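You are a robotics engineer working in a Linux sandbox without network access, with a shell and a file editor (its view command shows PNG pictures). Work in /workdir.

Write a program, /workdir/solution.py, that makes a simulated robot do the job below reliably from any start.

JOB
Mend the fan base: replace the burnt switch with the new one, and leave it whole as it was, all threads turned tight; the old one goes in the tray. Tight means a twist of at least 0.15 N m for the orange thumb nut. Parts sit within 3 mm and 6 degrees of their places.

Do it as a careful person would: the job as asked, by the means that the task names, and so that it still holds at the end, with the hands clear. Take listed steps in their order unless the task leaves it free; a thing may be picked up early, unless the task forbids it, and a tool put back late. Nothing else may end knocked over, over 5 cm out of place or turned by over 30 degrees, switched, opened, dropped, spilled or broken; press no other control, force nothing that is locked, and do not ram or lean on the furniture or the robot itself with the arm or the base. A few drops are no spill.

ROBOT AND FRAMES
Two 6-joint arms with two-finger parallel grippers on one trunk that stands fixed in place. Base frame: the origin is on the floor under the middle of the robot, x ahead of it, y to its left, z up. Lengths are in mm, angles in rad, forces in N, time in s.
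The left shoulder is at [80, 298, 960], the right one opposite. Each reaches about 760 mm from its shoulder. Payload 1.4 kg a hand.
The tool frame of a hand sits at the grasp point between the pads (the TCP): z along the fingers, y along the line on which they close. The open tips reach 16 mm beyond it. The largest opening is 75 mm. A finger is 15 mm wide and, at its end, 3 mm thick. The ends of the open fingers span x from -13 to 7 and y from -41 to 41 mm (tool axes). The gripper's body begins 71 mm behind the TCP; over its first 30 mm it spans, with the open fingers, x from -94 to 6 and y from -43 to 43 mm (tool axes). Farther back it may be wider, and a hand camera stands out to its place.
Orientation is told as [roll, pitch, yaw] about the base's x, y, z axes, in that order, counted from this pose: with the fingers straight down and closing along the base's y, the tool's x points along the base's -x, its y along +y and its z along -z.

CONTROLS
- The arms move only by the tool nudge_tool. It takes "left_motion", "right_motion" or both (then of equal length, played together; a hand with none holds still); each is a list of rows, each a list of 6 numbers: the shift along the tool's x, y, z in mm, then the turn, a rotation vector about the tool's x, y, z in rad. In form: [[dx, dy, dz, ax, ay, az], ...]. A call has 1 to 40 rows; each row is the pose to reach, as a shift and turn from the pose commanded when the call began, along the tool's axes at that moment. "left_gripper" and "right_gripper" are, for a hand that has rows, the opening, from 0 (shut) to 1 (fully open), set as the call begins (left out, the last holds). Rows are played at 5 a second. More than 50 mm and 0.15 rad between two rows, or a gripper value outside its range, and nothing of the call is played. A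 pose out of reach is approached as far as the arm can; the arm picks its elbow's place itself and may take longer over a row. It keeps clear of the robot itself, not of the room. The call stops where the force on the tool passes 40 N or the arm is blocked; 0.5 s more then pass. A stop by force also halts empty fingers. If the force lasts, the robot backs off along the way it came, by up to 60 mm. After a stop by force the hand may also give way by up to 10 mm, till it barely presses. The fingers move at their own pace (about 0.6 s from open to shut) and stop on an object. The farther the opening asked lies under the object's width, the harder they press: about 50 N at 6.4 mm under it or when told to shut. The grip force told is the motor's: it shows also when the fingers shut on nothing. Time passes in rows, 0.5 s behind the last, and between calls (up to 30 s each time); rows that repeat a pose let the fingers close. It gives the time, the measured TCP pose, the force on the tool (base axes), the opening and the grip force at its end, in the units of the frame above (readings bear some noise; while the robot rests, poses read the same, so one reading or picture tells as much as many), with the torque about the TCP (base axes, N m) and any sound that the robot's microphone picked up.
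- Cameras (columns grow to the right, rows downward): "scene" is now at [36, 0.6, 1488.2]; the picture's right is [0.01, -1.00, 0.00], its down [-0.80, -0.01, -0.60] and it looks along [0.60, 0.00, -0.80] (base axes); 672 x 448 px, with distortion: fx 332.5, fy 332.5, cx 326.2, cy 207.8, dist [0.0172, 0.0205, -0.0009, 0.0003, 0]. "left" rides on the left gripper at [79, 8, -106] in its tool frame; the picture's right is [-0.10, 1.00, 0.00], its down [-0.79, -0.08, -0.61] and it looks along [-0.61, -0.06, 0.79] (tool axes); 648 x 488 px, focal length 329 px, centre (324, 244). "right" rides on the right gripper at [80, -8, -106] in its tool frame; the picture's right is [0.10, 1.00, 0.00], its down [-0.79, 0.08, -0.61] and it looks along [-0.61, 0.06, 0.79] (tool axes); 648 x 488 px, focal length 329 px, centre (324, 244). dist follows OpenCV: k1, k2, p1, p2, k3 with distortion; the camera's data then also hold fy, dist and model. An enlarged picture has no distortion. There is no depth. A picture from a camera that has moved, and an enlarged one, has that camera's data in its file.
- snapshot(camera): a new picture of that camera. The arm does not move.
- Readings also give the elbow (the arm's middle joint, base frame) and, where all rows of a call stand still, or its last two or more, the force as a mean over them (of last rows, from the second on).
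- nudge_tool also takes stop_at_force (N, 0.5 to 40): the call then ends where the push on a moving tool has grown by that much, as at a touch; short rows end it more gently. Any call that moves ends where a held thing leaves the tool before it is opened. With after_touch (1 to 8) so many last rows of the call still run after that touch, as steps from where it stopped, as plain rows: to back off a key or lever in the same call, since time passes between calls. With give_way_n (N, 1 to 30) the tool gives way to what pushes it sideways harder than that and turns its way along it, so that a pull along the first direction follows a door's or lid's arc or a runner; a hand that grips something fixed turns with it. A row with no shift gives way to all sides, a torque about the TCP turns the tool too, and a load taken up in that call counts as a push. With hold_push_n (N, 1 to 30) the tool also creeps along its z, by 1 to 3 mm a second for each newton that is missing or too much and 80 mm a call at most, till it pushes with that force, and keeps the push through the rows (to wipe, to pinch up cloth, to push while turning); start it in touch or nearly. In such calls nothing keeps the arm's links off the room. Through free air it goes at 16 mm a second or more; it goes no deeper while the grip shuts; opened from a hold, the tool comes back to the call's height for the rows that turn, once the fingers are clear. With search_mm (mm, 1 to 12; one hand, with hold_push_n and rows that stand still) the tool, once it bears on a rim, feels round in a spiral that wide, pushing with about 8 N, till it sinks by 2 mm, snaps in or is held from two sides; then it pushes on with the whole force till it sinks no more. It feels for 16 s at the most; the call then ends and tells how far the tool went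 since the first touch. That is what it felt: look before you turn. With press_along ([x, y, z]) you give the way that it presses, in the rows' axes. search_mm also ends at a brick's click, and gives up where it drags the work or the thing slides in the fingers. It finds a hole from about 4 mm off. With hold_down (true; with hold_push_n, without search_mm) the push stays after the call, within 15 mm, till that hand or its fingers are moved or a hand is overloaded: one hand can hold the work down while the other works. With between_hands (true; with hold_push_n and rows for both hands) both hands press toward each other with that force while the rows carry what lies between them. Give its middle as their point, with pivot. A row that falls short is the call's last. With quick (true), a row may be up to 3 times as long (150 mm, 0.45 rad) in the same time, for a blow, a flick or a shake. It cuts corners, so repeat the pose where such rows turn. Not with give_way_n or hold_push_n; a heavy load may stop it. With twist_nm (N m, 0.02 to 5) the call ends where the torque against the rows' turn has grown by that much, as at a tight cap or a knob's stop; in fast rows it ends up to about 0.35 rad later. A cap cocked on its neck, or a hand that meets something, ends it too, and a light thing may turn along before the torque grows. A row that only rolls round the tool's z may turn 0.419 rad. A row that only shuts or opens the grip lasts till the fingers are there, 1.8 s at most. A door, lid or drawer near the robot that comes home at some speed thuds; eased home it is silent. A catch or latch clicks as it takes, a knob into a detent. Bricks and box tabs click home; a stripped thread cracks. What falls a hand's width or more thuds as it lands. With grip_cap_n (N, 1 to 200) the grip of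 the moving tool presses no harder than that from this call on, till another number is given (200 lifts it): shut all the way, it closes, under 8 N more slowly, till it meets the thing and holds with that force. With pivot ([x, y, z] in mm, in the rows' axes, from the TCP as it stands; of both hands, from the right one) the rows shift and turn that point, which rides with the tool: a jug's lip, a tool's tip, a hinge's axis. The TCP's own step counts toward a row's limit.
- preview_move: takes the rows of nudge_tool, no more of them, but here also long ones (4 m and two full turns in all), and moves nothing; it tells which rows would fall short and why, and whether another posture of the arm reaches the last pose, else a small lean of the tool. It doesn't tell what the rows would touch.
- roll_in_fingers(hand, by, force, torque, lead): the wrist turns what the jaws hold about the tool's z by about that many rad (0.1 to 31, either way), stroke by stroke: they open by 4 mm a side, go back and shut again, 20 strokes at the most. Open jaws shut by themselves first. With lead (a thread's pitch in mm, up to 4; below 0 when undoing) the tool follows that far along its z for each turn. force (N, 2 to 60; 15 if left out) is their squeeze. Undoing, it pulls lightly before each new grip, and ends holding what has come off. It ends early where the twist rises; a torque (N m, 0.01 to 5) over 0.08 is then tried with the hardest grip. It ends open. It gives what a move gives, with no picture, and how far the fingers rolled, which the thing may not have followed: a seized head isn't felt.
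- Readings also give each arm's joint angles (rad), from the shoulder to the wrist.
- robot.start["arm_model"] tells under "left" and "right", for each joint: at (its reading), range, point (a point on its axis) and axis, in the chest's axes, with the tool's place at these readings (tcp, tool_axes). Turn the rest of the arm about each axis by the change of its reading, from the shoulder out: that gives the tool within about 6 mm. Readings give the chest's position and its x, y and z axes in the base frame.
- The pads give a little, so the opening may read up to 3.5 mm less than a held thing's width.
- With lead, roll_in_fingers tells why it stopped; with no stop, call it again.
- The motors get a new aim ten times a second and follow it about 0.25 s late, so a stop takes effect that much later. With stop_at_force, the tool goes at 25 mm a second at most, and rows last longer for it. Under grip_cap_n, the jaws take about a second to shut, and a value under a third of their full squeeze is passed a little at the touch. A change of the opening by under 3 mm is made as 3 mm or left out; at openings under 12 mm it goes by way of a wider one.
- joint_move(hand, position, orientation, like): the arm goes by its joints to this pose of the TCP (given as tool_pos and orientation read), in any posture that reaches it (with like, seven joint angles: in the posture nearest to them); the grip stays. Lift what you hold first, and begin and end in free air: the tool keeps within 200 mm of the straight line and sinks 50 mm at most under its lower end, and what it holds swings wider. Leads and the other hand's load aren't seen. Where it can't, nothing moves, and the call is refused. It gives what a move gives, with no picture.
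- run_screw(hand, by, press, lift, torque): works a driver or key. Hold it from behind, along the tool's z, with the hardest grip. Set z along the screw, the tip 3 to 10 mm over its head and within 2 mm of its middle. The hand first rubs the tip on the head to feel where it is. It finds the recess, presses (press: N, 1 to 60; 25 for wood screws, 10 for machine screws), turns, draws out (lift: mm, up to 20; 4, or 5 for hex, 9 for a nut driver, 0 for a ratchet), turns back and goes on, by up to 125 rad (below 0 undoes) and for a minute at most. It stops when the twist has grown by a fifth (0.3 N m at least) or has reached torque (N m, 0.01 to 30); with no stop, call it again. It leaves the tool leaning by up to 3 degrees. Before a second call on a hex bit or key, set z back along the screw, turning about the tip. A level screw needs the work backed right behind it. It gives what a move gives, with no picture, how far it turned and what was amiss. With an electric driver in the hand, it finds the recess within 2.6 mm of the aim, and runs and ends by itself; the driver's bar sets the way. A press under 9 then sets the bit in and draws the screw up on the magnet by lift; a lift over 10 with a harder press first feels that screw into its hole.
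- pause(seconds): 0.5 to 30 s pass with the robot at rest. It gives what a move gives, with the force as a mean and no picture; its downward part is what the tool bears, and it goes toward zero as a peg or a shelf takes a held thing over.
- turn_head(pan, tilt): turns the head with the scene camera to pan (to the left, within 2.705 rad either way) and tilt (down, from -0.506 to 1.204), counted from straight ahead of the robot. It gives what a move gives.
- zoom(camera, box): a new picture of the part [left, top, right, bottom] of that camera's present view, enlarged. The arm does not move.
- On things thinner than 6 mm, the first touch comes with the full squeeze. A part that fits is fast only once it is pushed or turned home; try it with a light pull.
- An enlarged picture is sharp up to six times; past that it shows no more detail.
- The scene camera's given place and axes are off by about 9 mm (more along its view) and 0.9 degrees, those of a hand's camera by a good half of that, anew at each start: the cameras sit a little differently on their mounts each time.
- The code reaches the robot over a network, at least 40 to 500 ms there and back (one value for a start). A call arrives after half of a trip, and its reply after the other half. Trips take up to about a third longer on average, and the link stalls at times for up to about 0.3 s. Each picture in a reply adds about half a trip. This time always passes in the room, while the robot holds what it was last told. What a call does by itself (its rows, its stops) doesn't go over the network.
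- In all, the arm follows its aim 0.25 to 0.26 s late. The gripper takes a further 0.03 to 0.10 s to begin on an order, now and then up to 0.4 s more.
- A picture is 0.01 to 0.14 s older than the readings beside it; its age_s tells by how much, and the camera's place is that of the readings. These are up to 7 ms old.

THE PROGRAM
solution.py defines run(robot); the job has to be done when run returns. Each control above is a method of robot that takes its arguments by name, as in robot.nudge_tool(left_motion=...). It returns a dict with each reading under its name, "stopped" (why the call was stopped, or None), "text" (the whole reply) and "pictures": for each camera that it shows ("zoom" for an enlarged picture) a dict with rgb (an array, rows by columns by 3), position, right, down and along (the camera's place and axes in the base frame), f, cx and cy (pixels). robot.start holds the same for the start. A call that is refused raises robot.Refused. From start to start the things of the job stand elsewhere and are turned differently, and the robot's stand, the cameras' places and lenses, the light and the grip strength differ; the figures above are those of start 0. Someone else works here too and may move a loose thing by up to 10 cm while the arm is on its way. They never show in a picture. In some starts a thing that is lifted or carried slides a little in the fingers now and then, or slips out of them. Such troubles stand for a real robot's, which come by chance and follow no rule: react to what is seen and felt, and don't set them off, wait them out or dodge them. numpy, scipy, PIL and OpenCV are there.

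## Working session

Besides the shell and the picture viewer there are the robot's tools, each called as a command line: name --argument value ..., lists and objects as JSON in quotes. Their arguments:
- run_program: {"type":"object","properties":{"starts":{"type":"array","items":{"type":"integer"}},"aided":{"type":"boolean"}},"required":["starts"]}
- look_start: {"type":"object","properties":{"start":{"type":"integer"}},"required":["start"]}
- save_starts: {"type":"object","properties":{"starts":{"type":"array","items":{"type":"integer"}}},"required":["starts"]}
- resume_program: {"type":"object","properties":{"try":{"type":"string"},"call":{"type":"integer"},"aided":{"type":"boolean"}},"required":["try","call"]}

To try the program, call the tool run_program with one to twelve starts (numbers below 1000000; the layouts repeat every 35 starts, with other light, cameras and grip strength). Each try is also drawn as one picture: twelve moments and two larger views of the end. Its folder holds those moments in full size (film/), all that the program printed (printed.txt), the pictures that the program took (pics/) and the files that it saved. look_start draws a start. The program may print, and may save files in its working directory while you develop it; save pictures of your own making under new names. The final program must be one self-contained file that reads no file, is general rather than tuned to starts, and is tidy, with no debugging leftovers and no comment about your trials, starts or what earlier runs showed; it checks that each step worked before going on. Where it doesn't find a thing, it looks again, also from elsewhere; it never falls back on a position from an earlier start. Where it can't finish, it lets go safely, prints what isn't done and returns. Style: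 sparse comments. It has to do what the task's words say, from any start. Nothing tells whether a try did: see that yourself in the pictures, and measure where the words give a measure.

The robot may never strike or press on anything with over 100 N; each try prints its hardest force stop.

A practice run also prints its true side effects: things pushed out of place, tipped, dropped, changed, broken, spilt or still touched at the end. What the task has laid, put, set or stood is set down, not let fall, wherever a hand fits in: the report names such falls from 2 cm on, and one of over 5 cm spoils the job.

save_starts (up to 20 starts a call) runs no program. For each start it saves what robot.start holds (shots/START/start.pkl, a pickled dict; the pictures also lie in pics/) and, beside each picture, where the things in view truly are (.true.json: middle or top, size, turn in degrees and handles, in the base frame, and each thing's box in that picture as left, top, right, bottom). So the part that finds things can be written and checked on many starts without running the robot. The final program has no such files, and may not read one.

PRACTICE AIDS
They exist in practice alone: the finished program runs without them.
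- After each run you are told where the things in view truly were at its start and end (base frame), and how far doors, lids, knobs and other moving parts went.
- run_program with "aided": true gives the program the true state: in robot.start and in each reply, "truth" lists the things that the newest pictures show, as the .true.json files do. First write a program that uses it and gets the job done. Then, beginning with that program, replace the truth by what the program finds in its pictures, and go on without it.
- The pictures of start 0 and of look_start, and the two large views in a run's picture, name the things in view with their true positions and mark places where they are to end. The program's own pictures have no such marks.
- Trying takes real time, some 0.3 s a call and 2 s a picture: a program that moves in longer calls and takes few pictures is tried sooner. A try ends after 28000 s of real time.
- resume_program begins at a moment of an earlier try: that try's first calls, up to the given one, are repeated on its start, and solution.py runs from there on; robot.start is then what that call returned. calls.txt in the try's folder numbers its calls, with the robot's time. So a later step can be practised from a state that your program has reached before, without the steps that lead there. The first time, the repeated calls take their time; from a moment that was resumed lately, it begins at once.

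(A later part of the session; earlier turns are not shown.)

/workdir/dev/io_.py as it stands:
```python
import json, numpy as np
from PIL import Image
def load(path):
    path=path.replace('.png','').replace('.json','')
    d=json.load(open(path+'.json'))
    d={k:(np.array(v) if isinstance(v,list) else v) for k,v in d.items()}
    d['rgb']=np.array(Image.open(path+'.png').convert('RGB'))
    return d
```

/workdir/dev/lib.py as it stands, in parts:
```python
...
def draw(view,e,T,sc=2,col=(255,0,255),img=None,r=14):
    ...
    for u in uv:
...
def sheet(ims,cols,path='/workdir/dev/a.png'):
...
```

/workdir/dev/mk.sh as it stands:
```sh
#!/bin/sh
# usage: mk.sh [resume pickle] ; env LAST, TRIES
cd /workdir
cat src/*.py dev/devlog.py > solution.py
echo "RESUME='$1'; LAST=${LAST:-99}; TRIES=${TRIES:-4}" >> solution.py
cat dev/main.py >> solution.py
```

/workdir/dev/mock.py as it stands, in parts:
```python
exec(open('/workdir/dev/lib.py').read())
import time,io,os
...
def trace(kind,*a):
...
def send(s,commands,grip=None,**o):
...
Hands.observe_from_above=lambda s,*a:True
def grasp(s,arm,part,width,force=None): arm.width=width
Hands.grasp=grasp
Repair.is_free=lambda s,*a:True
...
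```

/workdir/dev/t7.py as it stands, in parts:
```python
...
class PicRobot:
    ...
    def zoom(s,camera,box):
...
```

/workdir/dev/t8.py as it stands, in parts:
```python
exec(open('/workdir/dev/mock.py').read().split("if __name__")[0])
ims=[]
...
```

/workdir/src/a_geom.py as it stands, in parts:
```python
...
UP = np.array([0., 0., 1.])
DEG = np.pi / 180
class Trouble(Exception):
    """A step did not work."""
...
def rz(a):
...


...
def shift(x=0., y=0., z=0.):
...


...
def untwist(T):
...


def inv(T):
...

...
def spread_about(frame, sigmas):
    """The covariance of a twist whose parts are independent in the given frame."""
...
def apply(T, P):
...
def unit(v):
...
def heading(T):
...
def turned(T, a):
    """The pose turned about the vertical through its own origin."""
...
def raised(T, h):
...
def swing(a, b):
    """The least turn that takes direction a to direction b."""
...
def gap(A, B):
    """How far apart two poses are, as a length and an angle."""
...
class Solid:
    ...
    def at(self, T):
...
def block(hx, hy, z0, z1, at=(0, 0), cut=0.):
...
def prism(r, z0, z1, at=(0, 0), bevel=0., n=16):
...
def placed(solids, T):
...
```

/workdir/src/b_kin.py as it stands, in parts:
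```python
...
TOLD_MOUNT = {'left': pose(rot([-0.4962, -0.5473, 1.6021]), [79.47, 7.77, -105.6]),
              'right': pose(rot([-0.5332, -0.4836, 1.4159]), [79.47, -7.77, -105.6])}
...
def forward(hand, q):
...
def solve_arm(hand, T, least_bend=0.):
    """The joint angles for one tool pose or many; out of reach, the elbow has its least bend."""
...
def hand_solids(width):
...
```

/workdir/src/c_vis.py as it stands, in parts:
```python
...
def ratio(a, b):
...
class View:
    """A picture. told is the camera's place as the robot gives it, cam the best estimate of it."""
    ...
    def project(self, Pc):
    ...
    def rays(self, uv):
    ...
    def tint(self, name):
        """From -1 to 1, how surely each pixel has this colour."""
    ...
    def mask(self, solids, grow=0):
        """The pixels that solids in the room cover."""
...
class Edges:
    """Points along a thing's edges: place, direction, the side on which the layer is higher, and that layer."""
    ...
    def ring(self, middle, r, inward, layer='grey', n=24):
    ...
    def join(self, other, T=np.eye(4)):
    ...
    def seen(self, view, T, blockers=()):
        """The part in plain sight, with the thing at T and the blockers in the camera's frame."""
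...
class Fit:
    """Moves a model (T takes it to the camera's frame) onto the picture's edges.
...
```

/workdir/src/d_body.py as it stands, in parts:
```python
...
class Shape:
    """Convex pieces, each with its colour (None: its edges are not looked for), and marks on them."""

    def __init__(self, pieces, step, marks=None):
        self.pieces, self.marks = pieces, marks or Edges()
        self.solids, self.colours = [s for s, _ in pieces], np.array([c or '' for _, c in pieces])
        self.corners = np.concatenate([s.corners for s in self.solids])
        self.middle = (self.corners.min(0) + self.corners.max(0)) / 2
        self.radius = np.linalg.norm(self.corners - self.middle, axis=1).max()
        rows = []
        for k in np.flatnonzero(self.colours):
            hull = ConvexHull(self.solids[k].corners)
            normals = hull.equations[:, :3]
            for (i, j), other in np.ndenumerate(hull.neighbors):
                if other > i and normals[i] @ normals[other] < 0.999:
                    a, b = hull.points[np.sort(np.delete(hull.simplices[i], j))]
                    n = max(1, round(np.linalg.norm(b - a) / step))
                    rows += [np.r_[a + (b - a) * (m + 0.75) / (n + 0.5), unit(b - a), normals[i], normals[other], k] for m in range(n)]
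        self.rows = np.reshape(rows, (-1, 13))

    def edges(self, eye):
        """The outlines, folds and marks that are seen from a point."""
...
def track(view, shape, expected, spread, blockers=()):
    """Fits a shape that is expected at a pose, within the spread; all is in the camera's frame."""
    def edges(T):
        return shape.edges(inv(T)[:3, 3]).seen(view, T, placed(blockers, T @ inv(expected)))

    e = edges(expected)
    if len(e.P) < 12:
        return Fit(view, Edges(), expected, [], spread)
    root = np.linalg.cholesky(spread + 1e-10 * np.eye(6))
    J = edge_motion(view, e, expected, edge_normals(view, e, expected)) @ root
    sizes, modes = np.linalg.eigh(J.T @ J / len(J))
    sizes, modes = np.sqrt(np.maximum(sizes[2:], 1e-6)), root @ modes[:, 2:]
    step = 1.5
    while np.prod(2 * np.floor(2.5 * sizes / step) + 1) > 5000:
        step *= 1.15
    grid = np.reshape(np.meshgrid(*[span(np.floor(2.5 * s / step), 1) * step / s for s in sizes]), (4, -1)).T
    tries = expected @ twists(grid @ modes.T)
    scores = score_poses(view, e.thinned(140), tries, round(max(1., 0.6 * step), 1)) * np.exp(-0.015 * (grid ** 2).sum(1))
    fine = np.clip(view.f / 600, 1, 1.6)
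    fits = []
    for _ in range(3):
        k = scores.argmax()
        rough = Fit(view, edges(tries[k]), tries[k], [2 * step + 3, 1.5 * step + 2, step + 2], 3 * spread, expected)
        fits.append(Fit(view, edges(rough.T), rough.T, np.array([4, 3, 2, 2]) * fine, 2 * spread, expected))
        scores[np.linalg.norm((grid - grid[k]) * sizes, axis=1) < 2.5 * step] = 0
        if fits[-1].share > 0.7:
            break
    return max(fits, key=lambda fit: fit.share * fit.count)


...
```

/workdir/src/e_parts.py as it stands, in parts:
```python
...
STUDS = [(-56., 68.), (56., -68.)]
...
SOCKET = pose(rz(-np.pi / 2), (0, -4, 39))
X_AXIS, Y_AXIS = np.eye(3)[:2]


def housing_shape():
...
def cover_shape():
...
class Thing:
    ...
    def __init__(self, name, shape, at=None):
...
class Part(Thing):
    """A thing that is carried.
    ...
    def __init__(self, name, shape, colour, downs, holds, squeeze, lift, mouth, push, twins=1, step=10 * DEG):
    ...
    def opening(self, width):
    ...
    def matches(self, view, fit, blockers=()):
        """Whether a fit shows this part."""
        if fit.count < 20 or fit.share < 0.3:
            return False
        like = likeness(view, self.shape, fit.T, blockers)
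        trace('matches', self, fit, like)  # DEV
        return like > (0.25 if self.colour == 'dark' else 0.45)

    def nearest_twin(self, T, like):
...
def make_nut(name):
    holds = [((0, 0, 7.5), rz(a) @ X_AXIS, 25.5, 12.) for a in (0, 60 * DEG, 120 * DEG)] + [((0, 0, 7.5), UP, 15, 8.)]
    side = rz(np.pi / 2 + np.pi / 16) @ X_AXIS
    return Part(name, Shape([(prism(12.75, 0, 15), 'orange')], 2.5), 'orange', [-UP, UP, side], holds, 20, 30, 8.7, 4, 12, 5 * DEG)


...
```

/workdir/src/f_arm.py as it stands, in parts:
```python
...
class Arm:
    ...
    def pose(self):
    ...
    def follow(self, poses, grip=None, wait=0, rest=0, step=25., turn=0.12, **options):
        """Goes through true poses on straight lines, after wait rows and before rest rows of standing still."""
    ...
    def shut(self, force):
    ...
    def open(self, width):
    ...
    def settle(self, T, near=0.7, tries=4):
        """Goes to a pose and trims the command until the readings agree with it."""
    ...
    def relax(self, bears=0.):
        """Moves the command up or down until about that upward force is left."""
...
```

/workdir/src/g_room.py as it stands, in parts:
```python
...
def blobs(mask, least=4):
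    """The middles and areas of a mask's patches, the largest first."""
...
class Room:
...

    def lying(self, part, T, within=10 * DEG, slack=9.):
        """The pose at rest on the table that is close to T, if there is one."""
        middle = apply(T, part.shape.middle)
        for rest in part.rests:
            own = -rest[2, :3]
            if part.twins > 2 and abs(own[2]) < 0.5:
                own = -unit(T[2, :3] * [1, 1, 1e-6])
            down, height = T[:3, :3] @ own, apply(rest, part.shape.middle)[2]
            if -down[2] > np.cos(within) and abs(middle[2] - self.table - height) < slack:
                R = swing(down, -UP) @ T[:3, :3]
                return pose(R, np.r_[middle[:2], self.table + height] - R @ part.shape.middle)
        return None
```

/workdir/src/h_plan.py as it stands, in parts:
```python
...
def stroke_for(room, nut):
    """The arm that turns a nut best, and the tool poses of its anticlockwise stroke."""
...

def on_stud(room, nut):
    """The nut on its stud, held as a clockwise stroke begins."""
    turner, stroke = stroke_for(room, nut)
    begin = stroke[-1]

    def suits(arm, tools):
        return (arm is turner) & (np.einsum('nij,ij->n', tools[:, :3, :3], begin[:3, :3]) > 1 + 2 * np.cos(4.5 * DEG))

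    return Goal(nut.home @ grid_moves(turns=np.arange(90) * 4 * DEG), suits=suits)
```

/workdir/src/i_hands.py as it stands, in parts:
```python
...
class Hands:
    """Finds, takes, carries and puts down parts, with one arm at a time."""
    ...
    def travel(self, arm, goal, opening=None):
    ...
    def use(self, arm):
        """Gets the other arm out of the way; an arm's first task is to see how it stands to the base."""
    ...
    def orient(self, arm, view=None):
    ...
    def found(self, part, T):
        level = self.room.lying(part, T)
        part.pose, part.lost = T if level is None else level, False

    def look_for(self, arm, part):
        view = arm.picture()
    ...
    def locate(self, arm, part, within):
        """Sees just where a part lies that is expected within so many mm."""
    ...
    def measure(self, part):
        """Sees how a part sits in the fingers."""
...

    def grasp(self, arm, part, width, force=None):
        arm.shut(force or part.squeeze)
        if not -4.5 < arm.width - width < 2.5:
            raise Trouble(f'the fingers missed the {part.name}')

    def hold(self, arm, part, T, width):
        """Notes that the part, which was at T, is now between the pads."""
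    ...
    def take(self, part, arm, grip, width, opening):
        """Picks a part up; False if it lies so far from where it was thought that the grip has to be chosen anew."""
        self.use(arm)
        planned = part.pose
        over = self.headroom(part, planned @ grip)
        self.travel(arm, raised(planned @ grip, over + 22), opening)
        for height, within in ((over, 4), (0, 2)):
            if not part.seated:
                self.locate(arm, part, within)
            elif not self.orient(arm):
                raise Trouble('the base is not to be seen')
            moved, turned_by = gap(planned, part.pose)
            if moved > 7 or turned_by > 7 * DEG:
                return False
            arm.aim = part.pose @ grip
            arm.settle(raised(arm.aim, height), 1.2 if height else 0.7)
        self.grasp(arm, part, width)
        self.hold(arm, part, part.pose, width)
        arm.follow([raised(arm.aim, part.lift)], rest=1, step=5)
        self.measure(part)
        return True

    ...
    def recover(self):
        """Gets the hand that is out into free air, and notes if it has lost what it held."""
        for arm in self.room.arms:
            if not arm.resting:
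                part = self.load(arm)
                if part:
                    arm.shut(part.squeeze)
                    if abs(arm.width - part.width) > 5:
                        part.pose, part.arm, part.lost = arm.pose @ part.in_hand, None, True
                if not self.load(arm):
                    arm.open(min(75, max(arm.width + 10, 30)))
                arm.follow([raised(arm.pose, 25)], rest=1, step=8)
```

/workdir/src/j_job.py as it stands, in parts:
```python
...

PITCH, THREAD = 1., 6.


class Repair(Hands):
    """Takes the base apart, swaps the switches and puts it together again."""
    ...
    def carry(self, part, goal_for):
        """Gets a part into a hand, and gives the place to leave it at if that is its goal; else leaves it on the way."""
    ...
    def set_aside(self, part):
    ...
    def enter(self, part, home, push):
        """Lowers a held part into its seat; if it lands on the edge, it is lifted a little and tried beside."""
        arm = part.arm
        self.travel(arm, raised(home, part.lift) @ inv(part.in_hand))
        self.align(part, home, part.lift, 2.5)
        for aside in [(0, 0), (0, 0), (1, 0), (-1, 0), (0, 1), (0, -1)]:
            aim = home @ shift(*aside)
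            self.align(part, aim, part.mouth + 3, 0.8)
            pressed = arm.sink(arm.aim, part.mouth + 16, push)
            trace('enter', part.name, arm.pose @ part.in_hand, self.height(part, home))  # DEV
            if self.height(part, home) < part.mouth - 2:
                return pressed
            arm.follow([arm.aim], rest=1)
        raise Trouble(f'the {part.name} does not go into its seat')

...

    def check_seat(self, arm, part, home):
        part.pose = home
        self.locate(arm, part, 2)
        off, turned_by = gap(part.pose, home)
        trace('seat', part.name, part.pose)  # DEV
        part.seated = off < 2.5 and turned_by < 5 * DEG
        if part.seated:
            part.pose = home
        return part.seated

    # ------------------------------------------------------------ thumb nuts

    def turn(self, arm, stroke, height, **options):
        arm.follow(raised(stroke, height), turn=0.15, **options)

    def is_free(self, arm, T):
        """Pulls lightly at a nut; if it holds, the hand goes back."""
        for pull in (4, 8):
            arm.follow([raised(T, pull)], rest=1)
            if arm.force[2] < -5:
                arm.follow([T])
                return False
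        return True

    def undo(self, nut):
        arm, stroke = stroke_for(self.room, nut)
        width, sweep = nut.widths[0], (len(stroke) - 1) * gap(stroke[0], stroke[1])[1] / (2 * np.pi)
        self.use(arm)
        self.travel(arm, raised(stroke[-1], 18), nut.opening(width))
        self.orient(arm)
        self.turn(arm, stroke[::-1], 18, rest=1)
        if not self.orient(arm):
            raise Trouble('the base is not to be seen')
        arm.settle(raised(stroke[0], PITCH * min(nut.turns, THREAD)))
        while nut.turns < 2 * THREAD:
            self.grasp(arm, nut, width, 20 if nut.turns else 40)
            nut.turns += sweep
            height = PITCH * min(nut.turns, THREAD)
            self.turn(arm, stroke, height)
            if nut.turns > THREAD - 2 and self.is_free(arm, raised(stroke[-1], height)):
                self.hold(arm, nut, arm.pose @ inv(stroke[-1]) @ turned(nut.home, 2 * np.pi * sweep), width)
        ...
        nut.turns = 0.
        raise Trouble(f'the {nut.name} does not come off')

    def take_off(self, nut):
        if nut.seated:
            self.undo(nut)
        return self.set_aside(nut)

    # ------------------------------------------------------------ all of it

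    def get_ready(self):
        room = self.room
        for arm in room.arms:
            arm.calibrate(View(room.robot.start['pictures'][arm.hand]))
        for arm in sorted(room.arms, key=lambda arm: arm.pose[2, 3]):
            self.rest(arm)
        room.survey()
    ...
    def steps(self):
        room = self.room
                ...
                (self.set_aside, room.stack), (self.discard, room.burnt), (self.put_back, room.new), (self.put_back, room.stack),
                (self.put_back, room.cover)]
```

View /workdir/dev/a.png

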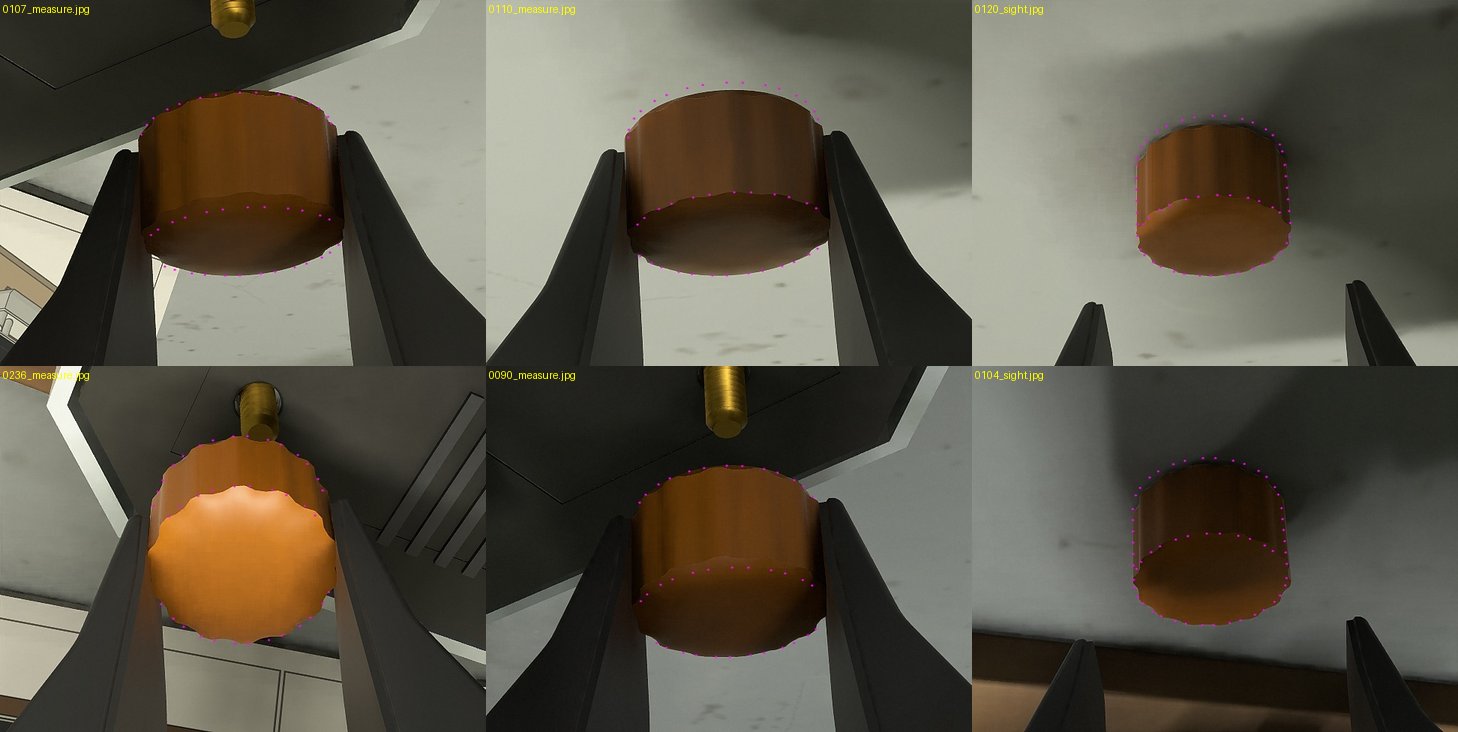

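```bash
cd /workdir; cat dev/lib.py | head -60; ls runs/017_start4/pics | tail -42 | grep png | tr '\n' ' '; cat runs/017_start4/pics/018_zoom.json | head -c 600; sed -n '105,121p' runs/017_start4/calls.txt | cut -c1-160
```

```text
import sys,glob,json,pickle; sys.path.insert(0,'/workdir/dev')
for _f in sorted(glob.glob('/workdir/src/*.py')): exec(compile(open(_f).read(),_f,'exec'))
from io_ import load
from PIL import Image
np.set_printoptions(precision=2,suppress=True,linewidth=200)
def trace(*a,**k): pass
def log(*a): print(*a)
def draw(view,e,T,sc=2,col=(255,0,255),img=None,r=14):
    if img is None: img=cv2.resize(view.rgb,None,fx=sc,fy=sc,interpolation=cv2.INTER_CUBIC)
    if e is None: return img
    uv=view.project(apply(T,e.P if hasattr(e,'P') else e))
    for u in uv:
        if np.abs(u).max()<1e4: cv2.circle(img,tuple(int(x) for x in np.round(((u+0.5)*sc-0.5)*16)),r,col,-1,cv2.LINE_AA,4)
    return img
def sheet(ims,cols,path='/workdir/dev/a.png'):
    h=max(i.shape[0] for i in ims); w=max(i.shape[1] for i in ims)
    W=np.zeros((h*((len(ims)+cols-1)//cols),w*cols,3),np.uint8)
    for j,i in enumerate(ims): W[h*(j//cols):h*(j//cols)+i.shape[0],w*(j%cols):w*(j%cols)+i.shape[1]]=i
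    Image.fromarray(W).save(path)
def ortho(view,T,z,box,sc=5):
    """plane z of the model frame; picture: up = +x, left = +y"""
    x0,x1,y0,y1=box
    ys=y1-(np.arange(int((y1-y0)*sc))+.5)/sc; xs=x1-(np.arange(int((x1-x0)*sc))+.5)/sc
    Y,X=np.meshgrid(ys,xs); uv=view.project(apply(T,np.dstack([X,Y,0*X+z]))).astype(np.float32)
    im=cv2.remap(view.rgb,uv[...,0],uv[...,1],cv2.INTER_CUBIC)
    st=10
    for x in range(int(np.ceil(x0/st))*st,int(x1)+1,st):
        for y in range(int(np.ceil(y0/st))*st,int(y1)+1,st):
            cv2.circle(im,(int((y1-y)*sc),int((x1-x)*sc)),2 if (x or y) else 4,(0,255,255),-1)
    return im
def ba(views,Ts,model,par,free,reaches,group=None,fix=False,prior=0.02,verbose=True):
    """model(par)->Edges, blockers ; Ts model->camera; views of one group share a pose change"""
    Ts=[T.copy() for T in Ts]; par=dict(par); model=frozen(model)
    grp=list(range(len(views))) if group is None else group
    n=max(grp)+1; nf=len(free)
    for reach in reaches:
        e,B=model(par)
        K=[v.shows(apply(T,e.P),placed(B,T)) for v,T in zip(views,Ts)]
        M=[match_edges(v,e.only(k),T,reach*min(max(1,v.f/329/1.5),3)) if k.sum() else None for v,T,k in zip(views,Ts,K)]
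        for it in range(3):
            e=model(par)[0]; es=[model({**par,k:par[k]+1e-3})[0] for k in free]
            H=np.zeros((6*n+nf,)*2); g=np.zeros(6*n+nf); allr=[]
            for i,(v,T,k,m) in enumerate(zip(views,Ts,K,M)):
                if m is None: allr.append([0]); continue
                q,nn,w=m
                f=lambda P,TT:((v.project(apply(TT,P[k]))-q)*nn).sum(1)
                r=f(e.P,T); J=[]
                for j in range(6):
                    x=np.zeros(6); x[j]=1e-3 if j<3 else 1e-5
                    J.append((f(e.P,T@twist(x))-r)/x[j])
                for e2 in es: J.append((f(e2.P,T)-r)/1e-3 if len(e2.P)==len(e.P) else 0*r)
                J=np.array(J).T
                ww=w/(1+(r/max(0.4,reach/4)/max(1,v.f/329/2))**2)**2
                idx=np.r_[6*grp[i]:6*grp[i]+6,6*n:6*n+nf]
                H[np.ix_(idx,idx)]+=J.T@(J*ww[:,None]); g[idx]+=J.T@(ww*r); allr.append(r[w>0])
            H+=np.diag(np.r_[np.tile([1e9 if fix else 1e-2]*3+[1e13 if fix else 100]*3,n),[prior]*nf])
            x=-np.linalg.solve(H,g)
            Ts=[T@twist(x[6*grp[i]:6*grp[i]+6]) for i,T in enumerate(Ts)]
            for k,dx in zip(free,x[6*n:]): par[k]+=dx
    if verbose:
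014_left.png 017_left.png 018_zoom.png 021_left.png 024_left.png 041_left.png 044_left.png 061_left.png 064_left.png 135_zoom.png 138_left.png 139_zoom.png 148_left.png 149_zoom.png 152_left.png 154_left.png 276_zoom.png 279_left.png 280_zoom.png 292_left.png 293_zoom.png {"position": [340.0, 44.6, 912.9], "right": [0.9208, 0.3887, 0.0305], "down": [0.265, -0.6812, 0.6824], "along": [0.286, -0.6204, -0.7303], "f": 1325.2, "cx": 320.0, "cy": 528.3, "age_s": 0.038}105 278.4 s nudge_tool
106 279.6 s nudge_tool
107 279.8 s zoom
108 288.6 s nudge_tool
109 288.7 s snapshot
110 289.0 s zoom
111 290.2 s nudge_tool
112 291.0 s nudge_tool
113 291.8 s nudge_tool
114 292.6 s nudge_tool
115 293.4 s nudge_tool
116 294.2 s nudge_tool
117 295.4 s nudge_tool
118 297.0 s nudge_tool
119 297.1 s snapshot
120 297.4 s zoom
121 305.5 s nudge_tool
```

```bash
cd /workdir; cat > dev/t9.py <<'EOF'
exec(open('/workdir/dev/lib.py').read())
fs=['runs/017_start4/pics/%s_zoom.png'%k for k in('135','139','149','276','280','293')]+sorted(glob.glob('runs/017_start0/pics/*zoom.png'))[3:]+sorted(glob.glob('runs/017_start9/pics/*zoom.png'))[3:]
nut=make_nut('n'); ims=[]
def shp(r,z0): return Shape([(prism(r,z0,15,n=24),'orange')],1.2)
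res={}
for f in fs:
    v=View(load(f[:-4])) 
    uv,area=blobs(v.tint('orange')>0)[0]
    d=v.f*np.sqrt(480/area); at=v.rays(uv)*d; at=at/np.linalg.norm(at)*d
    up=v.cam[2,:3]; S=shp(12.5,1.5); R=swing(UP,up); T=pose(R,at-R@S.middle)
    frame=inv(T)@pose(swing(UP,unit(at)),at)
    fit=track(v,S,T,spread_about(frame,[2,2,12,.06,.06,.01]))
    row=[]
    for z0 in (0,1,1.5,2,2.5,3):
        S=shp(12.5,z0); T=fit.T
        for _ in range(2):
            ft=Fit(v,S.edges(inv(T)[:3,3]),T,[16,12,9,9],spread_about(frame,[2,2,12,.06,.06,.01])); T=ft.T
        row.append(ft.share)
        if z0==2: ims.append(draw(v,S.edges(inv(T)[:3,3]),T,1))
    print(f[5:],round(v.f),np.array(row))
sheet([cv2.resize(i,None,fx=.6,fy=.6,interpolation=cv2.INTER_AREA) for i in ims[:12]],4)
EOF
cat dev/io_.py; python dev/t9.py
```

```text
import json, numpy as np
from PIL import Image
def load(path):
    path=path.replace('.png','').replace('.json','')
    d=json.load(open(path+'.json'))
    d={k:(np.array(v) if isinstance(v,list) else v) for k,v in d.items()}
    d['rgb']=np.array(Image.open(path+'.png').convert('RGB'))
    return d
017_start4/pics/135_zoom.png 1554 [0.6  0.7  0.7  0.72 0.71 0.65]
017_start4/pics/139_zoom.png 1554 [0.17 0.17 0.19 0.19 0.19 0.2 ]
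017_start4/pics/149_zoom.png 1234 [0.68 0.76 0.93 0.95 0.92 0.76]
017_start4/pics/276_zoom.png 1419 [0.58 0.62 0.64 0.74 0.78 0.84]
017_start4/pics/280_zoom.png 1419 [0.63 0.72 0.72 0.72 0.71 0.7 ]
017_start4/pics/293_zoom.png 1267 [0.75 0.79 0.85 0.88 0.92 0.91]
017_start0/pics/117_zoom.png 1499 [0.51 0.67 0.73 0.72 0.66 0.61]
017_start0/pics/121_zoom.png 1542 [0.2  0.21 0.21 0.21 0.2  0.16]
017_start0/pics/132_zoom.png 1273 [0.63 0.66 0.85 0.9  0.84 0.76]
017_start0/pics/134_zoom.png 1651 [0.6  0.56 0.69 0.81 0.77 0.7 ]
017_start0/pics/334_zoom.png 1527 [0.46 0.37 0.37 0.35 0.35 0.35]
017_start0/pics/337_zoom.png 1527 [0.6  0.67 0.74 0.55 0.43 0.42]
017_start0/pics/353_zoom.png 1238 [0.69 0.74 0.95 0.95 0.91 0.8 ]
017_start9/pics/119_zoom.png 1365 [0.6  0.61 0.6  0.64 0.57 0.55]
017_start9/pics/122_zoom.png 1365 [0.63 0.69 0.68 0.7  0.64 0.56]
017_start9/pics/135_zoom.png 1121 [0.6  0.75 0.8  0.89 0.86 0.82]
017_start9/pics/137_zoom.png 1499 [0.52 0.6  0.71 0.84 0.84 0.76]
017_start9/pics/318_zoom.png 1322 [0.59 0.58 0.67 0.79 0.79 0.76]
017_start9/pics/321_zoom.png 1322 [0.59 0.67 0.77 0.83 0.79 0.75]
017_start9/pics/332_zoom.png 1154 [0.67 0.79 0.82 0.92 0.92 0.92]
```

View /workdir/dev/a.png

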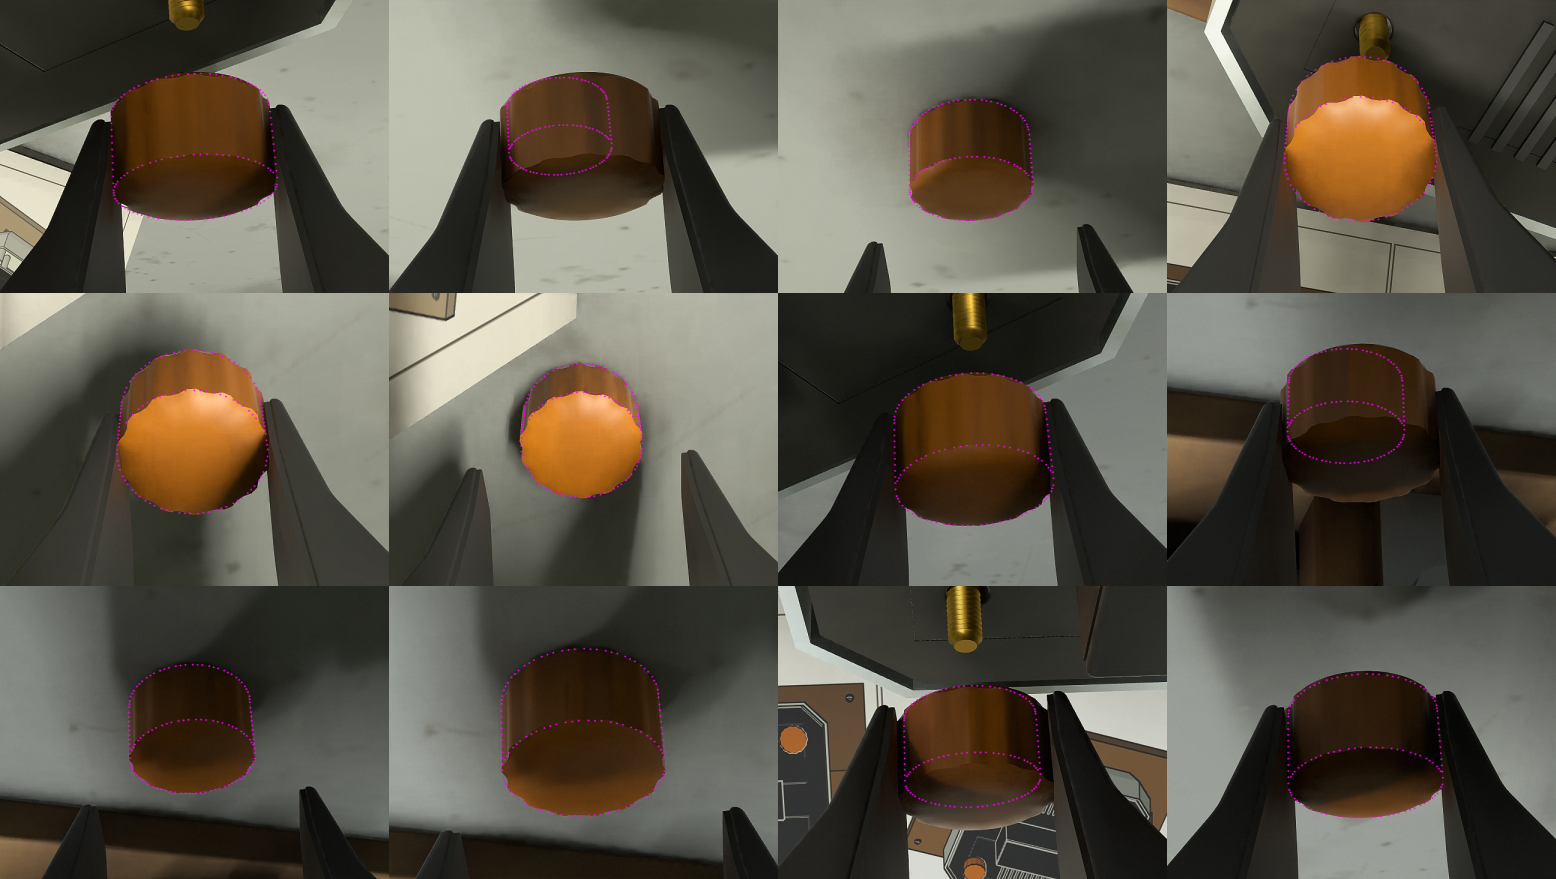

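```bash
cd /workdir; cat > dev/t9.py <<'EOF'
exec(open('/workdir/dev/lib.py').read())
ims=[]
B=housing_shape(); 
for run,fs in (('017_start4',['021_left','024_left','152_left','154_left']),('017_start0',sorted(glob.glob('runs/017_start0/pics/*left.png'))[3:6]),('017_start9',sorted(glob.glob('runs/017_start9/pics/*left.png'))[3:5])):
  d=pickle.load(open(f'runs/{run}/state1.pkl','rb')); F=d['things'][0]; a=d['arms'][0]
  for f in fs:
    v=View(load(f if '/' in f else f'runs/{run}/pics/{f}'))
    rd=v.told@inv(TOLD_MOUNT['left']); cam=shift(*a['error'][6:])@forward('left',solve_arm('left',rd)+a['error'][:6])@a['mount']
    v.hand=placed(hand_solids(40),inv(a['mount']))
    T=inv(cam)@F; bl=placed(cover_shape().solids,T@shift(z=80))
    fit=track(v,B,T,spread_about(inv(T),[4,4,4,.02,.02,.02]),bl); T=fit.T
    k=np.argmin([np.linalg.norm(apply(T,[x,y,85])) for x,y in STUDS]); N=T@shift(*STUDS[k],80)
    S=Shape([(prism(12.5,1,14,n=24),'orange')],1.2)
    ft=Fit(v,S.edges(inv(N)[:3,3]),N,[5,4,3,2],[.3,.3,3,1e-4,1e-4,1e-4])
    print(f[-12:],round(fit.share,2),fit.count,round(ft.share,2),untwist(inv(N)@ft.T)[:3])
    u=v.project(apply(N,[0,0,7])).astype(int); im=draw(v,Edges().ring(np.array([0,0,0.]),12.5,0,n=40).ring(np.array([0,0,15.]),12.5,0,n=40),N,4)
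    ims.append(im[max(0,u[1]*4-170):u[1]*4+170,max(0,u[0]*4-190):u[0]*4+190])
sheet(ims[:8],4)
EOF
python dev/t9.py
```

```text
021_left 0.66 82 0.89 [-0.04 -0.07 -0.41]
024_left 0.77 199 0.72 [0.05 0.09 0.03]
152_left 0.9 134 0.69 [-0.18 -0.   -0.29]
154_left 0.82 134 0.78 [-0.04  0.17  0.12]
029_left.png 0.74 196 0.57 [0.08 0.05 0.18]
119_left.png 0.49 25 0.0 [0. 0. 0.]
131_left.png 0.68 36 0.0 [0. 0. 0.]
020_left.png 0.65 73 0.76 [-0.14 -0.03 -0.49]
023_left.png 0.78 211 0.63 [0.01 0.07 0.27]
```

View /workdir/dev/a.png

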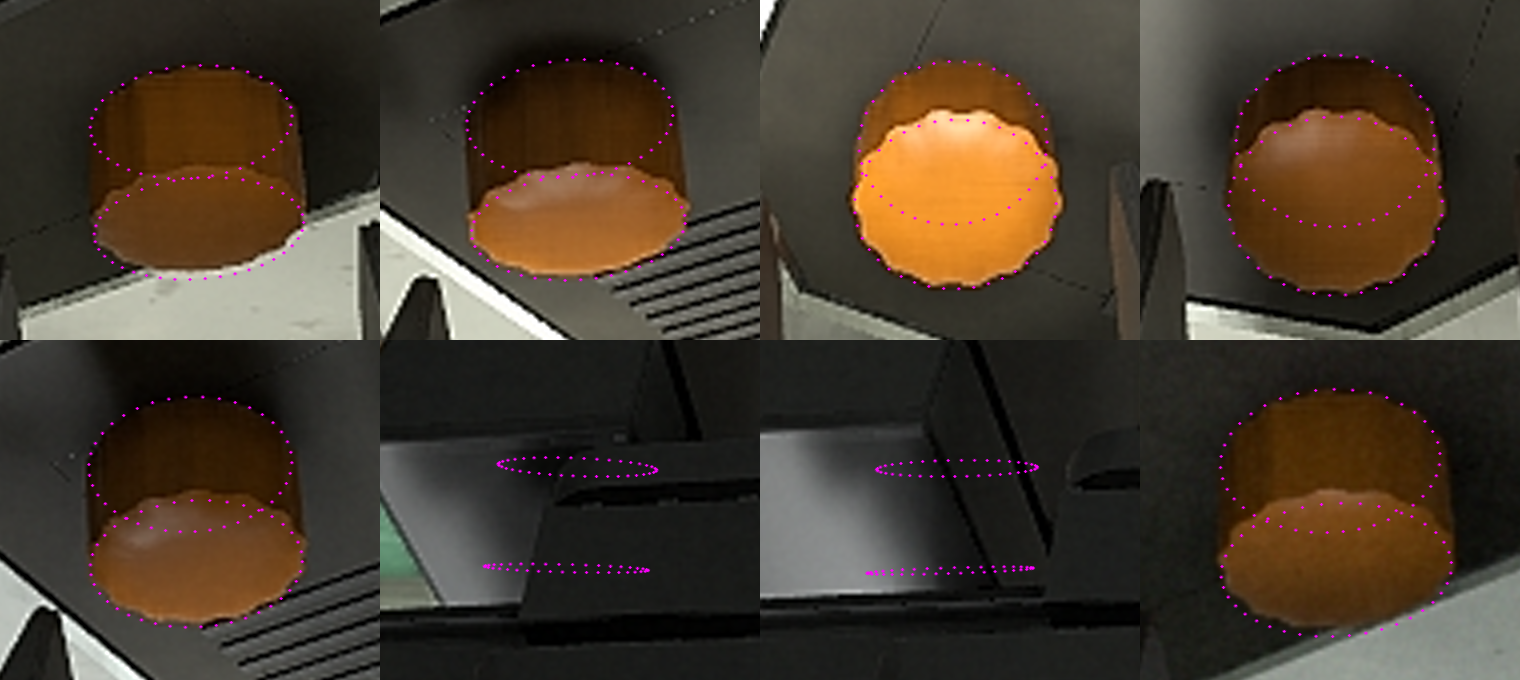

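```bash
cd /workdir; cat > dev/t9.py <<'EOF'
exec(open('/workdir/dev/lib.py').read())
def st(v,m):
    r,g,b=(c[m] for c in v.channels)
    return ' '.join(f'{n} {np.percentile(x,[10,50,90]).round(2)}' for n,x in (('rb',ratio(r,b)),('gb',ratio(g,b)),('rg',ratio(r,g))))
for f in ['017_start4/pics/139','017_start4/pics/135','017_start0/pics/121','017_start0/pics/337','017_start0/pics/134','017_start9/pics/122','017_start9/pics/321']:
    v=View(load('runs/'+f+'_zoom')); m=np.zeros((v.h,v.w),bool); m[190:330,240:400]=True; print(f,st(v,m))
B=housing_shape()
for run in ['016_start%d'%k for k in range(12)]:
    d=pickle.load(open(f'runs/{run}/state1.pkl','rb')); F=d['things'][0]
    for f,a in [(sorted(glob.glob(f'runs/{run}/pics/*{h}.png'))[-1],d['arms'][i]) for i,h in enumerate(('left','right'))][:1]:
        v=View(load(f)); rd=v.told@inv(TOLD_MOUNT['left']); v.cam=shift(*a['error'][6:])@forward('left',solve_arm('left',rd)+a['error'][:6])@a['mount']
        hand=placed(hand_solids(75),v.cam@inv(a['mount']))
        m=v.mask([block(100,130,11,12).at(F)])&~v.mask([block(92,102,12,81).at(F),block(24,135,12,66).at(F)]+hand,3)
        n=v.mask([prism(9,82,92,at).at(F) for at in STUDS])&~v.mask(hand+[block(20,58,80,121).at(F)],2)
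        if m.sum()>50 and n.sum()>20: print(run,'wood',st(v,m),'| nut',st(v,n))
EOF
python dev/t9.py
```

```text
017_start4/pics/139 rb [0.28 0.43 0.6 ] gb [0.18 0.27 0.42] rg [0.11 0.19 0.23]
017_start4/pics/135 rb [0.47 0.67 0.79] gb [0.3  0.51 0.67] rg [0.19 0.25 0.27]
017_start0/pics/121 rb [0.25 0.39 0.74] gb [0.15 0.24 0.59] rg [0.1  0.17 0.28]
017_start0/pics/337 rb [0.4  0.49 0.61] gb [0.24 0.31 0.41] rg [0.17 0.21 0.27]
017_start0/pics/134 rb [0.51 0.59 0.74] gb [0.34 0.42 0.6 ] rg [0.21 0.23 0.26]
017_start9/pics/122 rb [0.42 0.5  0.71] gb [0.26 0.33 0.56] rg [0.18 0.21 0.25]
017_start9/pics/321 rb [0.3  0.54 0.68] gb [0.18 0.38 0.52] rg [0.12 0.21 0.24]
016_start0 wood rb [0.21 0.25 0.27] gb [0.12 0.14 0.17] rg [0.1  0.1  0.11] | nut rb [0.45 0.61 0.67] gb [0.27 0.43 0.52] rg [0.2  0.24 0.25]
016_start1 wood rb [0.22 0.25 0.28] gb [0.12 0.14 0.18] rg [0.1  0.11 0.12] | nut rb [0.4  0.59 0.67] gb [0.24 0.42 0.51] rg [0.18 0.23 0.24]
016_start2 wood rb [0.28 0.31 0.35] gb [0.16 0.19 0.22] rg [0.12 0.13 0.15] | nut rb [0.43 0.61 0.7 ] gb [0.26 0.43 0.54] rg [0.2  0.24 0.26]
016_start3 wood rb [0.19 0.21 0.24] gb [0.11 0.13 0.15] rg [0.08 0.09 0.09] | nut rb [0.29 0.53 0.61] gb [0.21 0.41 0.48] rg [0.08 0.15 0.19]
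016_start4 wood rb [0.24 0.26 0.31] gb [0.14 0.16 0.19] rg [0.1  0.11 0.13] | nut rb [0.35 0.55 0.66] gb [0.21 0.39 0.51] rg [0.15 0.21 0.23]
016_start5 wood rb [0.21 0.29 0.3 ] gb [0.14 0.19 0.19] rg [0.07 0.11 0.12] | nut rb [0.53 0.61 0.79] gb [0.34 0.42 0.66] rg [0.23 0.25 0.28]
016_start6 wood rb [0.24 0.26 0.3 ] gb [0.14 0.16 0.19] rg [0.1  0.11 0.13] | nut rb [0.37 0.58 0.66] gb [0.23 0.42 0.5 ] rg [0.16 0.22 0.23]
016_start7 wood rb [0.36 0.42 0.45] gb [0.21 0.27 0.3 ] rg [0.15 0.17 0.19] | nut rb [0.36 0.6  0.71] gb [0.2  0.41 0.52] rg [0.16 0.26 0.31]
016_start8 wood rb [0.27 0.3  0.32] gb [0.15 0.17 0.2 ] rg [0.12 0.13 0.14] | nut rb [0.43 0.64 0.69] gb [0.26 0.46 0.53] rg [0.2  0.25 0.26]
016_start9 wood rb [0.21 0.24 0.26] gb [0.12 0.15 0.17] rg [0.08 0.09 0.1 ] | nut rb [0.39 0.59 0.66] gb [0.24 0.43 0.51] rg [0.17 0.22 0.23]
016_start10 wood rb [0.18 0.22 0.24] gb [0.1  0.13 0.15] rg [0.08 0.09 0.1 ] | nut rb [0.39 0.54 0.63] gb [0.23 0.37 0.48] rg [0.18 0.21 0.22]
```

```bash
cd /workdir; python - <<'EOF'
import re
def sub(f,a,b,n=1):
    s=open(f).read(); assert s.count(a)>=1,(f,a); open(f,'w').write(s.replace(a,b) if n==0 else s.replace(a,b,n))
sub('src/d_body.py','''    def __init__(self, pieces, step, marks=None):
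        self.pieces, self.marks = pieces, marks or Edges()''','''    def __init__(self, pieces, step, marks=None, rough=0.1):
        self.pieces, self.marks, self.rough = pieces, marks or Edges(), rough''')
sub('src/d_body.py','''    fine = np.clip(view.f / 600, 1, 1.6)
''','''    fine = max(np.clip(view.f / 600, 1, 1.6), 1.5 * shape.rough * view.f / apply(expected, shape.middle)[2])
''')
sub('src/e_parts.py','''    holds = [((0, 0, 7.5), rz(a) @ X_AXIS, 25.5, 12.) for a in (0, 60 * DEG, 120 * DEG)] + [((0, 0, 7.5), UP, 15, 8.)]
    side = rz(np.pi / 2 + np.pi / 16) @ X_AXIS
    return Part(name, Shape([(prism(12.75, 0, 15), 'orange')], 2.5), 'orange', [-UP, UP, side], holds, 20, 30, 8.7, 4, 12, 5 * DEG)''',
'''    holds = [((0, 0, 7.5), rz(a) @ X_AXIS, 25.5, 13.5) for a in (0, 60 * DEG, 120 * DEG)] + [((0, 0, 7.5), UP, 15, 8.)]
    shape, side = Shape([(prism(12.55, 0.5, 13.8, n=24), 'orange')], 2, rough=0.3), rz(97.5 * DEG) @ X_AXIS
    return Part(name, shape, 'orange', [-UP, UP, side], holds, 25, 30, 8.7, 4, 12, 5 * DEG)''')
sub('src/e_parts.py',"return like > (0.25 if self.colour == 'dark' else 0.45)","return like + fit.share > (0.6 if self.colour == 'dark' else 0.75)")
sub('src/i_hands.py','''        level = self.room.lying(part, T)
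        part.pose, part.lost = T if level is None else level, False
''','''        level = self.room.lying(part, T)
        part.pose, part.lost = T if level is None else level, False
        self.room.note_seat(part)
''')
sub('src/g_room.py','''    def lying(self, part''','''    def note_seat(self, part):
        """Notes whether a part is in its seat, or a nut on its stud, by where it was seen."""
        if part in self.nuts:
            off = part.middle - apply(part.home, part.shape.middle)
            part.seated = np.linalg.norm(off[:2]) < 4 and -4 < off[2] < 10 and abs(part.pose[2, 2]) > np.cos(10 * DEG)
            part.turns = np.clip(off[2] / PITCH, 0, THREAD)
        else:
            off, turned_by = gap(part.nearest_twin(part.pose, part.home), part.home)
            part.seated = off < 2.5 and turned_by < 5 * DEG
        if part.seated:
            part.pose = part.home

    def lying(self, part''')
sub('src/e_parts.py',"X_AXIS, Y_AXIS = np.eye(3)[:2]\n","X_AXIS, Y_AXIS = np.eye(3)[:2]\nPITCH, THREAD = 1., 6.\n")
s=open('src/j_job.py').read()
s=s.replace("PITCH, THREAD = 1., 6.\n\n\n","")
a=s.index("    def check_seat"); b=s.index("    # ------------------------------------------------------------ all of it")
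s=s[:a]+'''    def check_seat(self, arm, part, home):
        part.pose = home
        self.locate(arm, part, 2)
        trace('seat', part.name, part.pose)  # DEV
        self.room.note_seat(part)
        return part.seated

    # ------------------------------------------------------------ thumb nuts

    def at_nut(self, nut, tools, more=0.):
        return raised(tools, PITCH * np.clip(nut.turns, 0, THREAD) + more)

    def come_to(self, nut, arm, stroke):
        """Brings the open hand down round a nut on its stud."""
        self.use(arm)
        self.travel(arm, raised(stroke[-1], 20), nut.opening(nut.widths[0]))
        self.orient(arm)
        arm.follow(raised(stroke[::-1], 20), rest=1, turn=0.15)
        if not self.orient(arm):
            raise Trouble('the base is not to be seen')
        arm.settle(self.at_nut(nut, stroke[0]), 1.2)

    def turn(self, nut, arm, stroke, force):
        """Grips a nut and turns it through a stroke."""
        nut.turns += sweep(stroke)
        arm.follow(self.at_nut(nut, stroke), 0, wait=1, turn=0.15, grip_cap_n=force)
        self.check_grip(arm, nut, nut.widths[0])

    def swing_back(self, nut, arm, stroke):
        begin = self.at_nut(nut, stroke[0])
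        arm.follow([*self.at_nut(nut, stroke[::-1], 3), begin], nut.opening(nut.widths[0]), wait=1, turn=0.15)
        miss = arm.miss(begin)[:3]
        if np.linalg.norm(miss) > 8:
            raise Trouble(f'the fingers caught on something by the {nut.name}')
        arm.trim[:3] += 0.6 * miss
        if np.linalg.norm(miss) > 2.5:
            arm.settle(begin, 1.5, 2)

    def is_free(self, arm):
        """Pulls lightly at a nut; if it holds, the hand goes back."""
        command, height = arm.cmd, arm.pose[2, 3]
        for pull in range(5, 24, 3):
            arm.send([raised(command, pull)])
            if arm.force[2] < -7:
                break
            if arm.pose[2, 3] > height + 6:
                return True
        arm.send([command])
        return False

    def undo(self, nut):
        arm, stroke = stroke_for(self.room, nut)
        self.come_to(nut, arm, stroke)
        while nut.turns < 2 * THREAD:
            self.turn(nut, arm, stroke, nut.squeeze if nut.turns > 1 else 40)
            if nut.turns > THREAD - 0.3 and self.is_free(arm):
                self.hold(arm, nut, arm.pose @ inv(stroke[-1]) @ turned(nut.home, 2 * np.pi * sweep(stroke)), nut.widths[0])
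                arm.follow([raised(stroke[-1], nut.lift)], rest=1, step=8)
                self.measure(nut)
                return
            self.swing_back(nut, arm, stroke)
        nut.turns = 0.
        raise Trouble(f'the {nut.name} does not come off')

    def take_off(self, nut):
        if nut.seated:
            self.undo(nut)
        return self.set_aside(nut)

    def start_thread(self, nut):
        home = self.carry(nut, on_stud)
        if home is None:
            return False
        arm, stroke = stroke_for(self.room, nut)
        pressed = self.enter(nut, home, nut.push)
        arm.follow([home @ pose(rz(-8 * DEG * k)) @ inv(home) @ pressed for k in range(len(stroke))], turn=0.15)
        trace('started', arm.pose @ nut.in_hand)  # DEV
        arm.relax()
        nut.arm, nut.seated, nut.pose, nut.turns = None, True, nut.home, THREAD - sweep(stroke)
        self.swing_back(nut, arm, stroke[::-1])
        return True

    def put_on(self, nut):
        arm, stroke = stroke_for(self.room, nut)
        stroke = stroke[::-1]
        if nut.seated:
            self.come_to(nut, arm, stroke)
        elif not self.start_thread(nut):
            return False
        while nut.turns > -2:
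            self.turn(nut, arm, stroke, 12)
            if 3.5 < nut.turns < THREAD - 0.8:
                trace('free', nut.turns, self.is_free(arm))  # DEV
            self.swing_back(nut, arm, stroke)
        arm.follow([raised(stroke[0], 25)], rest=1, step=8)
        self.orient(arm)
        return True

'''+s[b:]
s=s.replace('''                (self.put_back, room.cover)]''','''                (self.put_back, room.cover), (self.put_on, room.nuts[0]), (self.put_on, room.nuts[1])]''')
s=s.replace("if self.height(part, home) < part.mouth - 2:","if self.height(part, home) < part.mouth - 2 or part in self.room.nuts:")
open('src/j_job.py','w').write(s)
sub('src/i_hands.py','''    def grasp(self, arm, part, width, force=None):
        arm.shut(force or part.squeeze)
        if not''','''    def check_grip(self, arm, part, width):
        if not''')
sub('src/i_hands.py','''        self.grasp(arm, part, width)
''','''        arm.shut(part.squeeze)
        self.check_grip(arm, part, width)
''')
sub('src/h_plan.py','''def on_stud(''','''def sweep(stroke):
    """The anticlockwise turns that a stroke makes."""
    return (len(stroke) - 1) * heading(stroke[1] @ inv(stroke[0])) / (2 * np.pi)


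def on_stud(''')
sub('dev/mock.py','''def grasp(s,arm,part,width,force=None): arm.width=width
Hands.grasp=grasp''','''def grasp(s,arm,part,width): arm.width=width
Hands.check_grip=grasp''')
EOF
python dev/mock.py 0 5 2>&1 | tail -5; TRIES=4 sh dev/mk.sh
```

```text
0 [530. 150.] nea:l25/176 >-22,182 far:l30/64 >-150,-10 cove:l-10(1.9) >-6,342 batt:l-0(2.2) >-134,246 burn:l35(2.0) >13,-249 new:r10(8.9) >-15,-391* new:r50(5.6) >-155,-142* new:l10(0.3) >0,-4 batt:l-0(0.1) >0,0 cove:l-10(0.2) near:l25(0.3) >-56,68 far:l30(1.5) >56,-68 18s
5 [ 410. -127.] nea:l20/168 >-153,88 far:r-10/96 >197,-285 cove:r50(4.7) >-63,292 batt:r-0(2.2) >322,-319 burn:r5(0.2) >29,-240 new:rV-15(13.9) >-158,49* new:r50(5.5) >147,-274* new:r5(0.2) >0,-4 batt:r-0(0.0) >0,0 cove:r50(2.8) near:l20(0.8) >-56,68 far:r-10(0.2) >56,-68 17s
```

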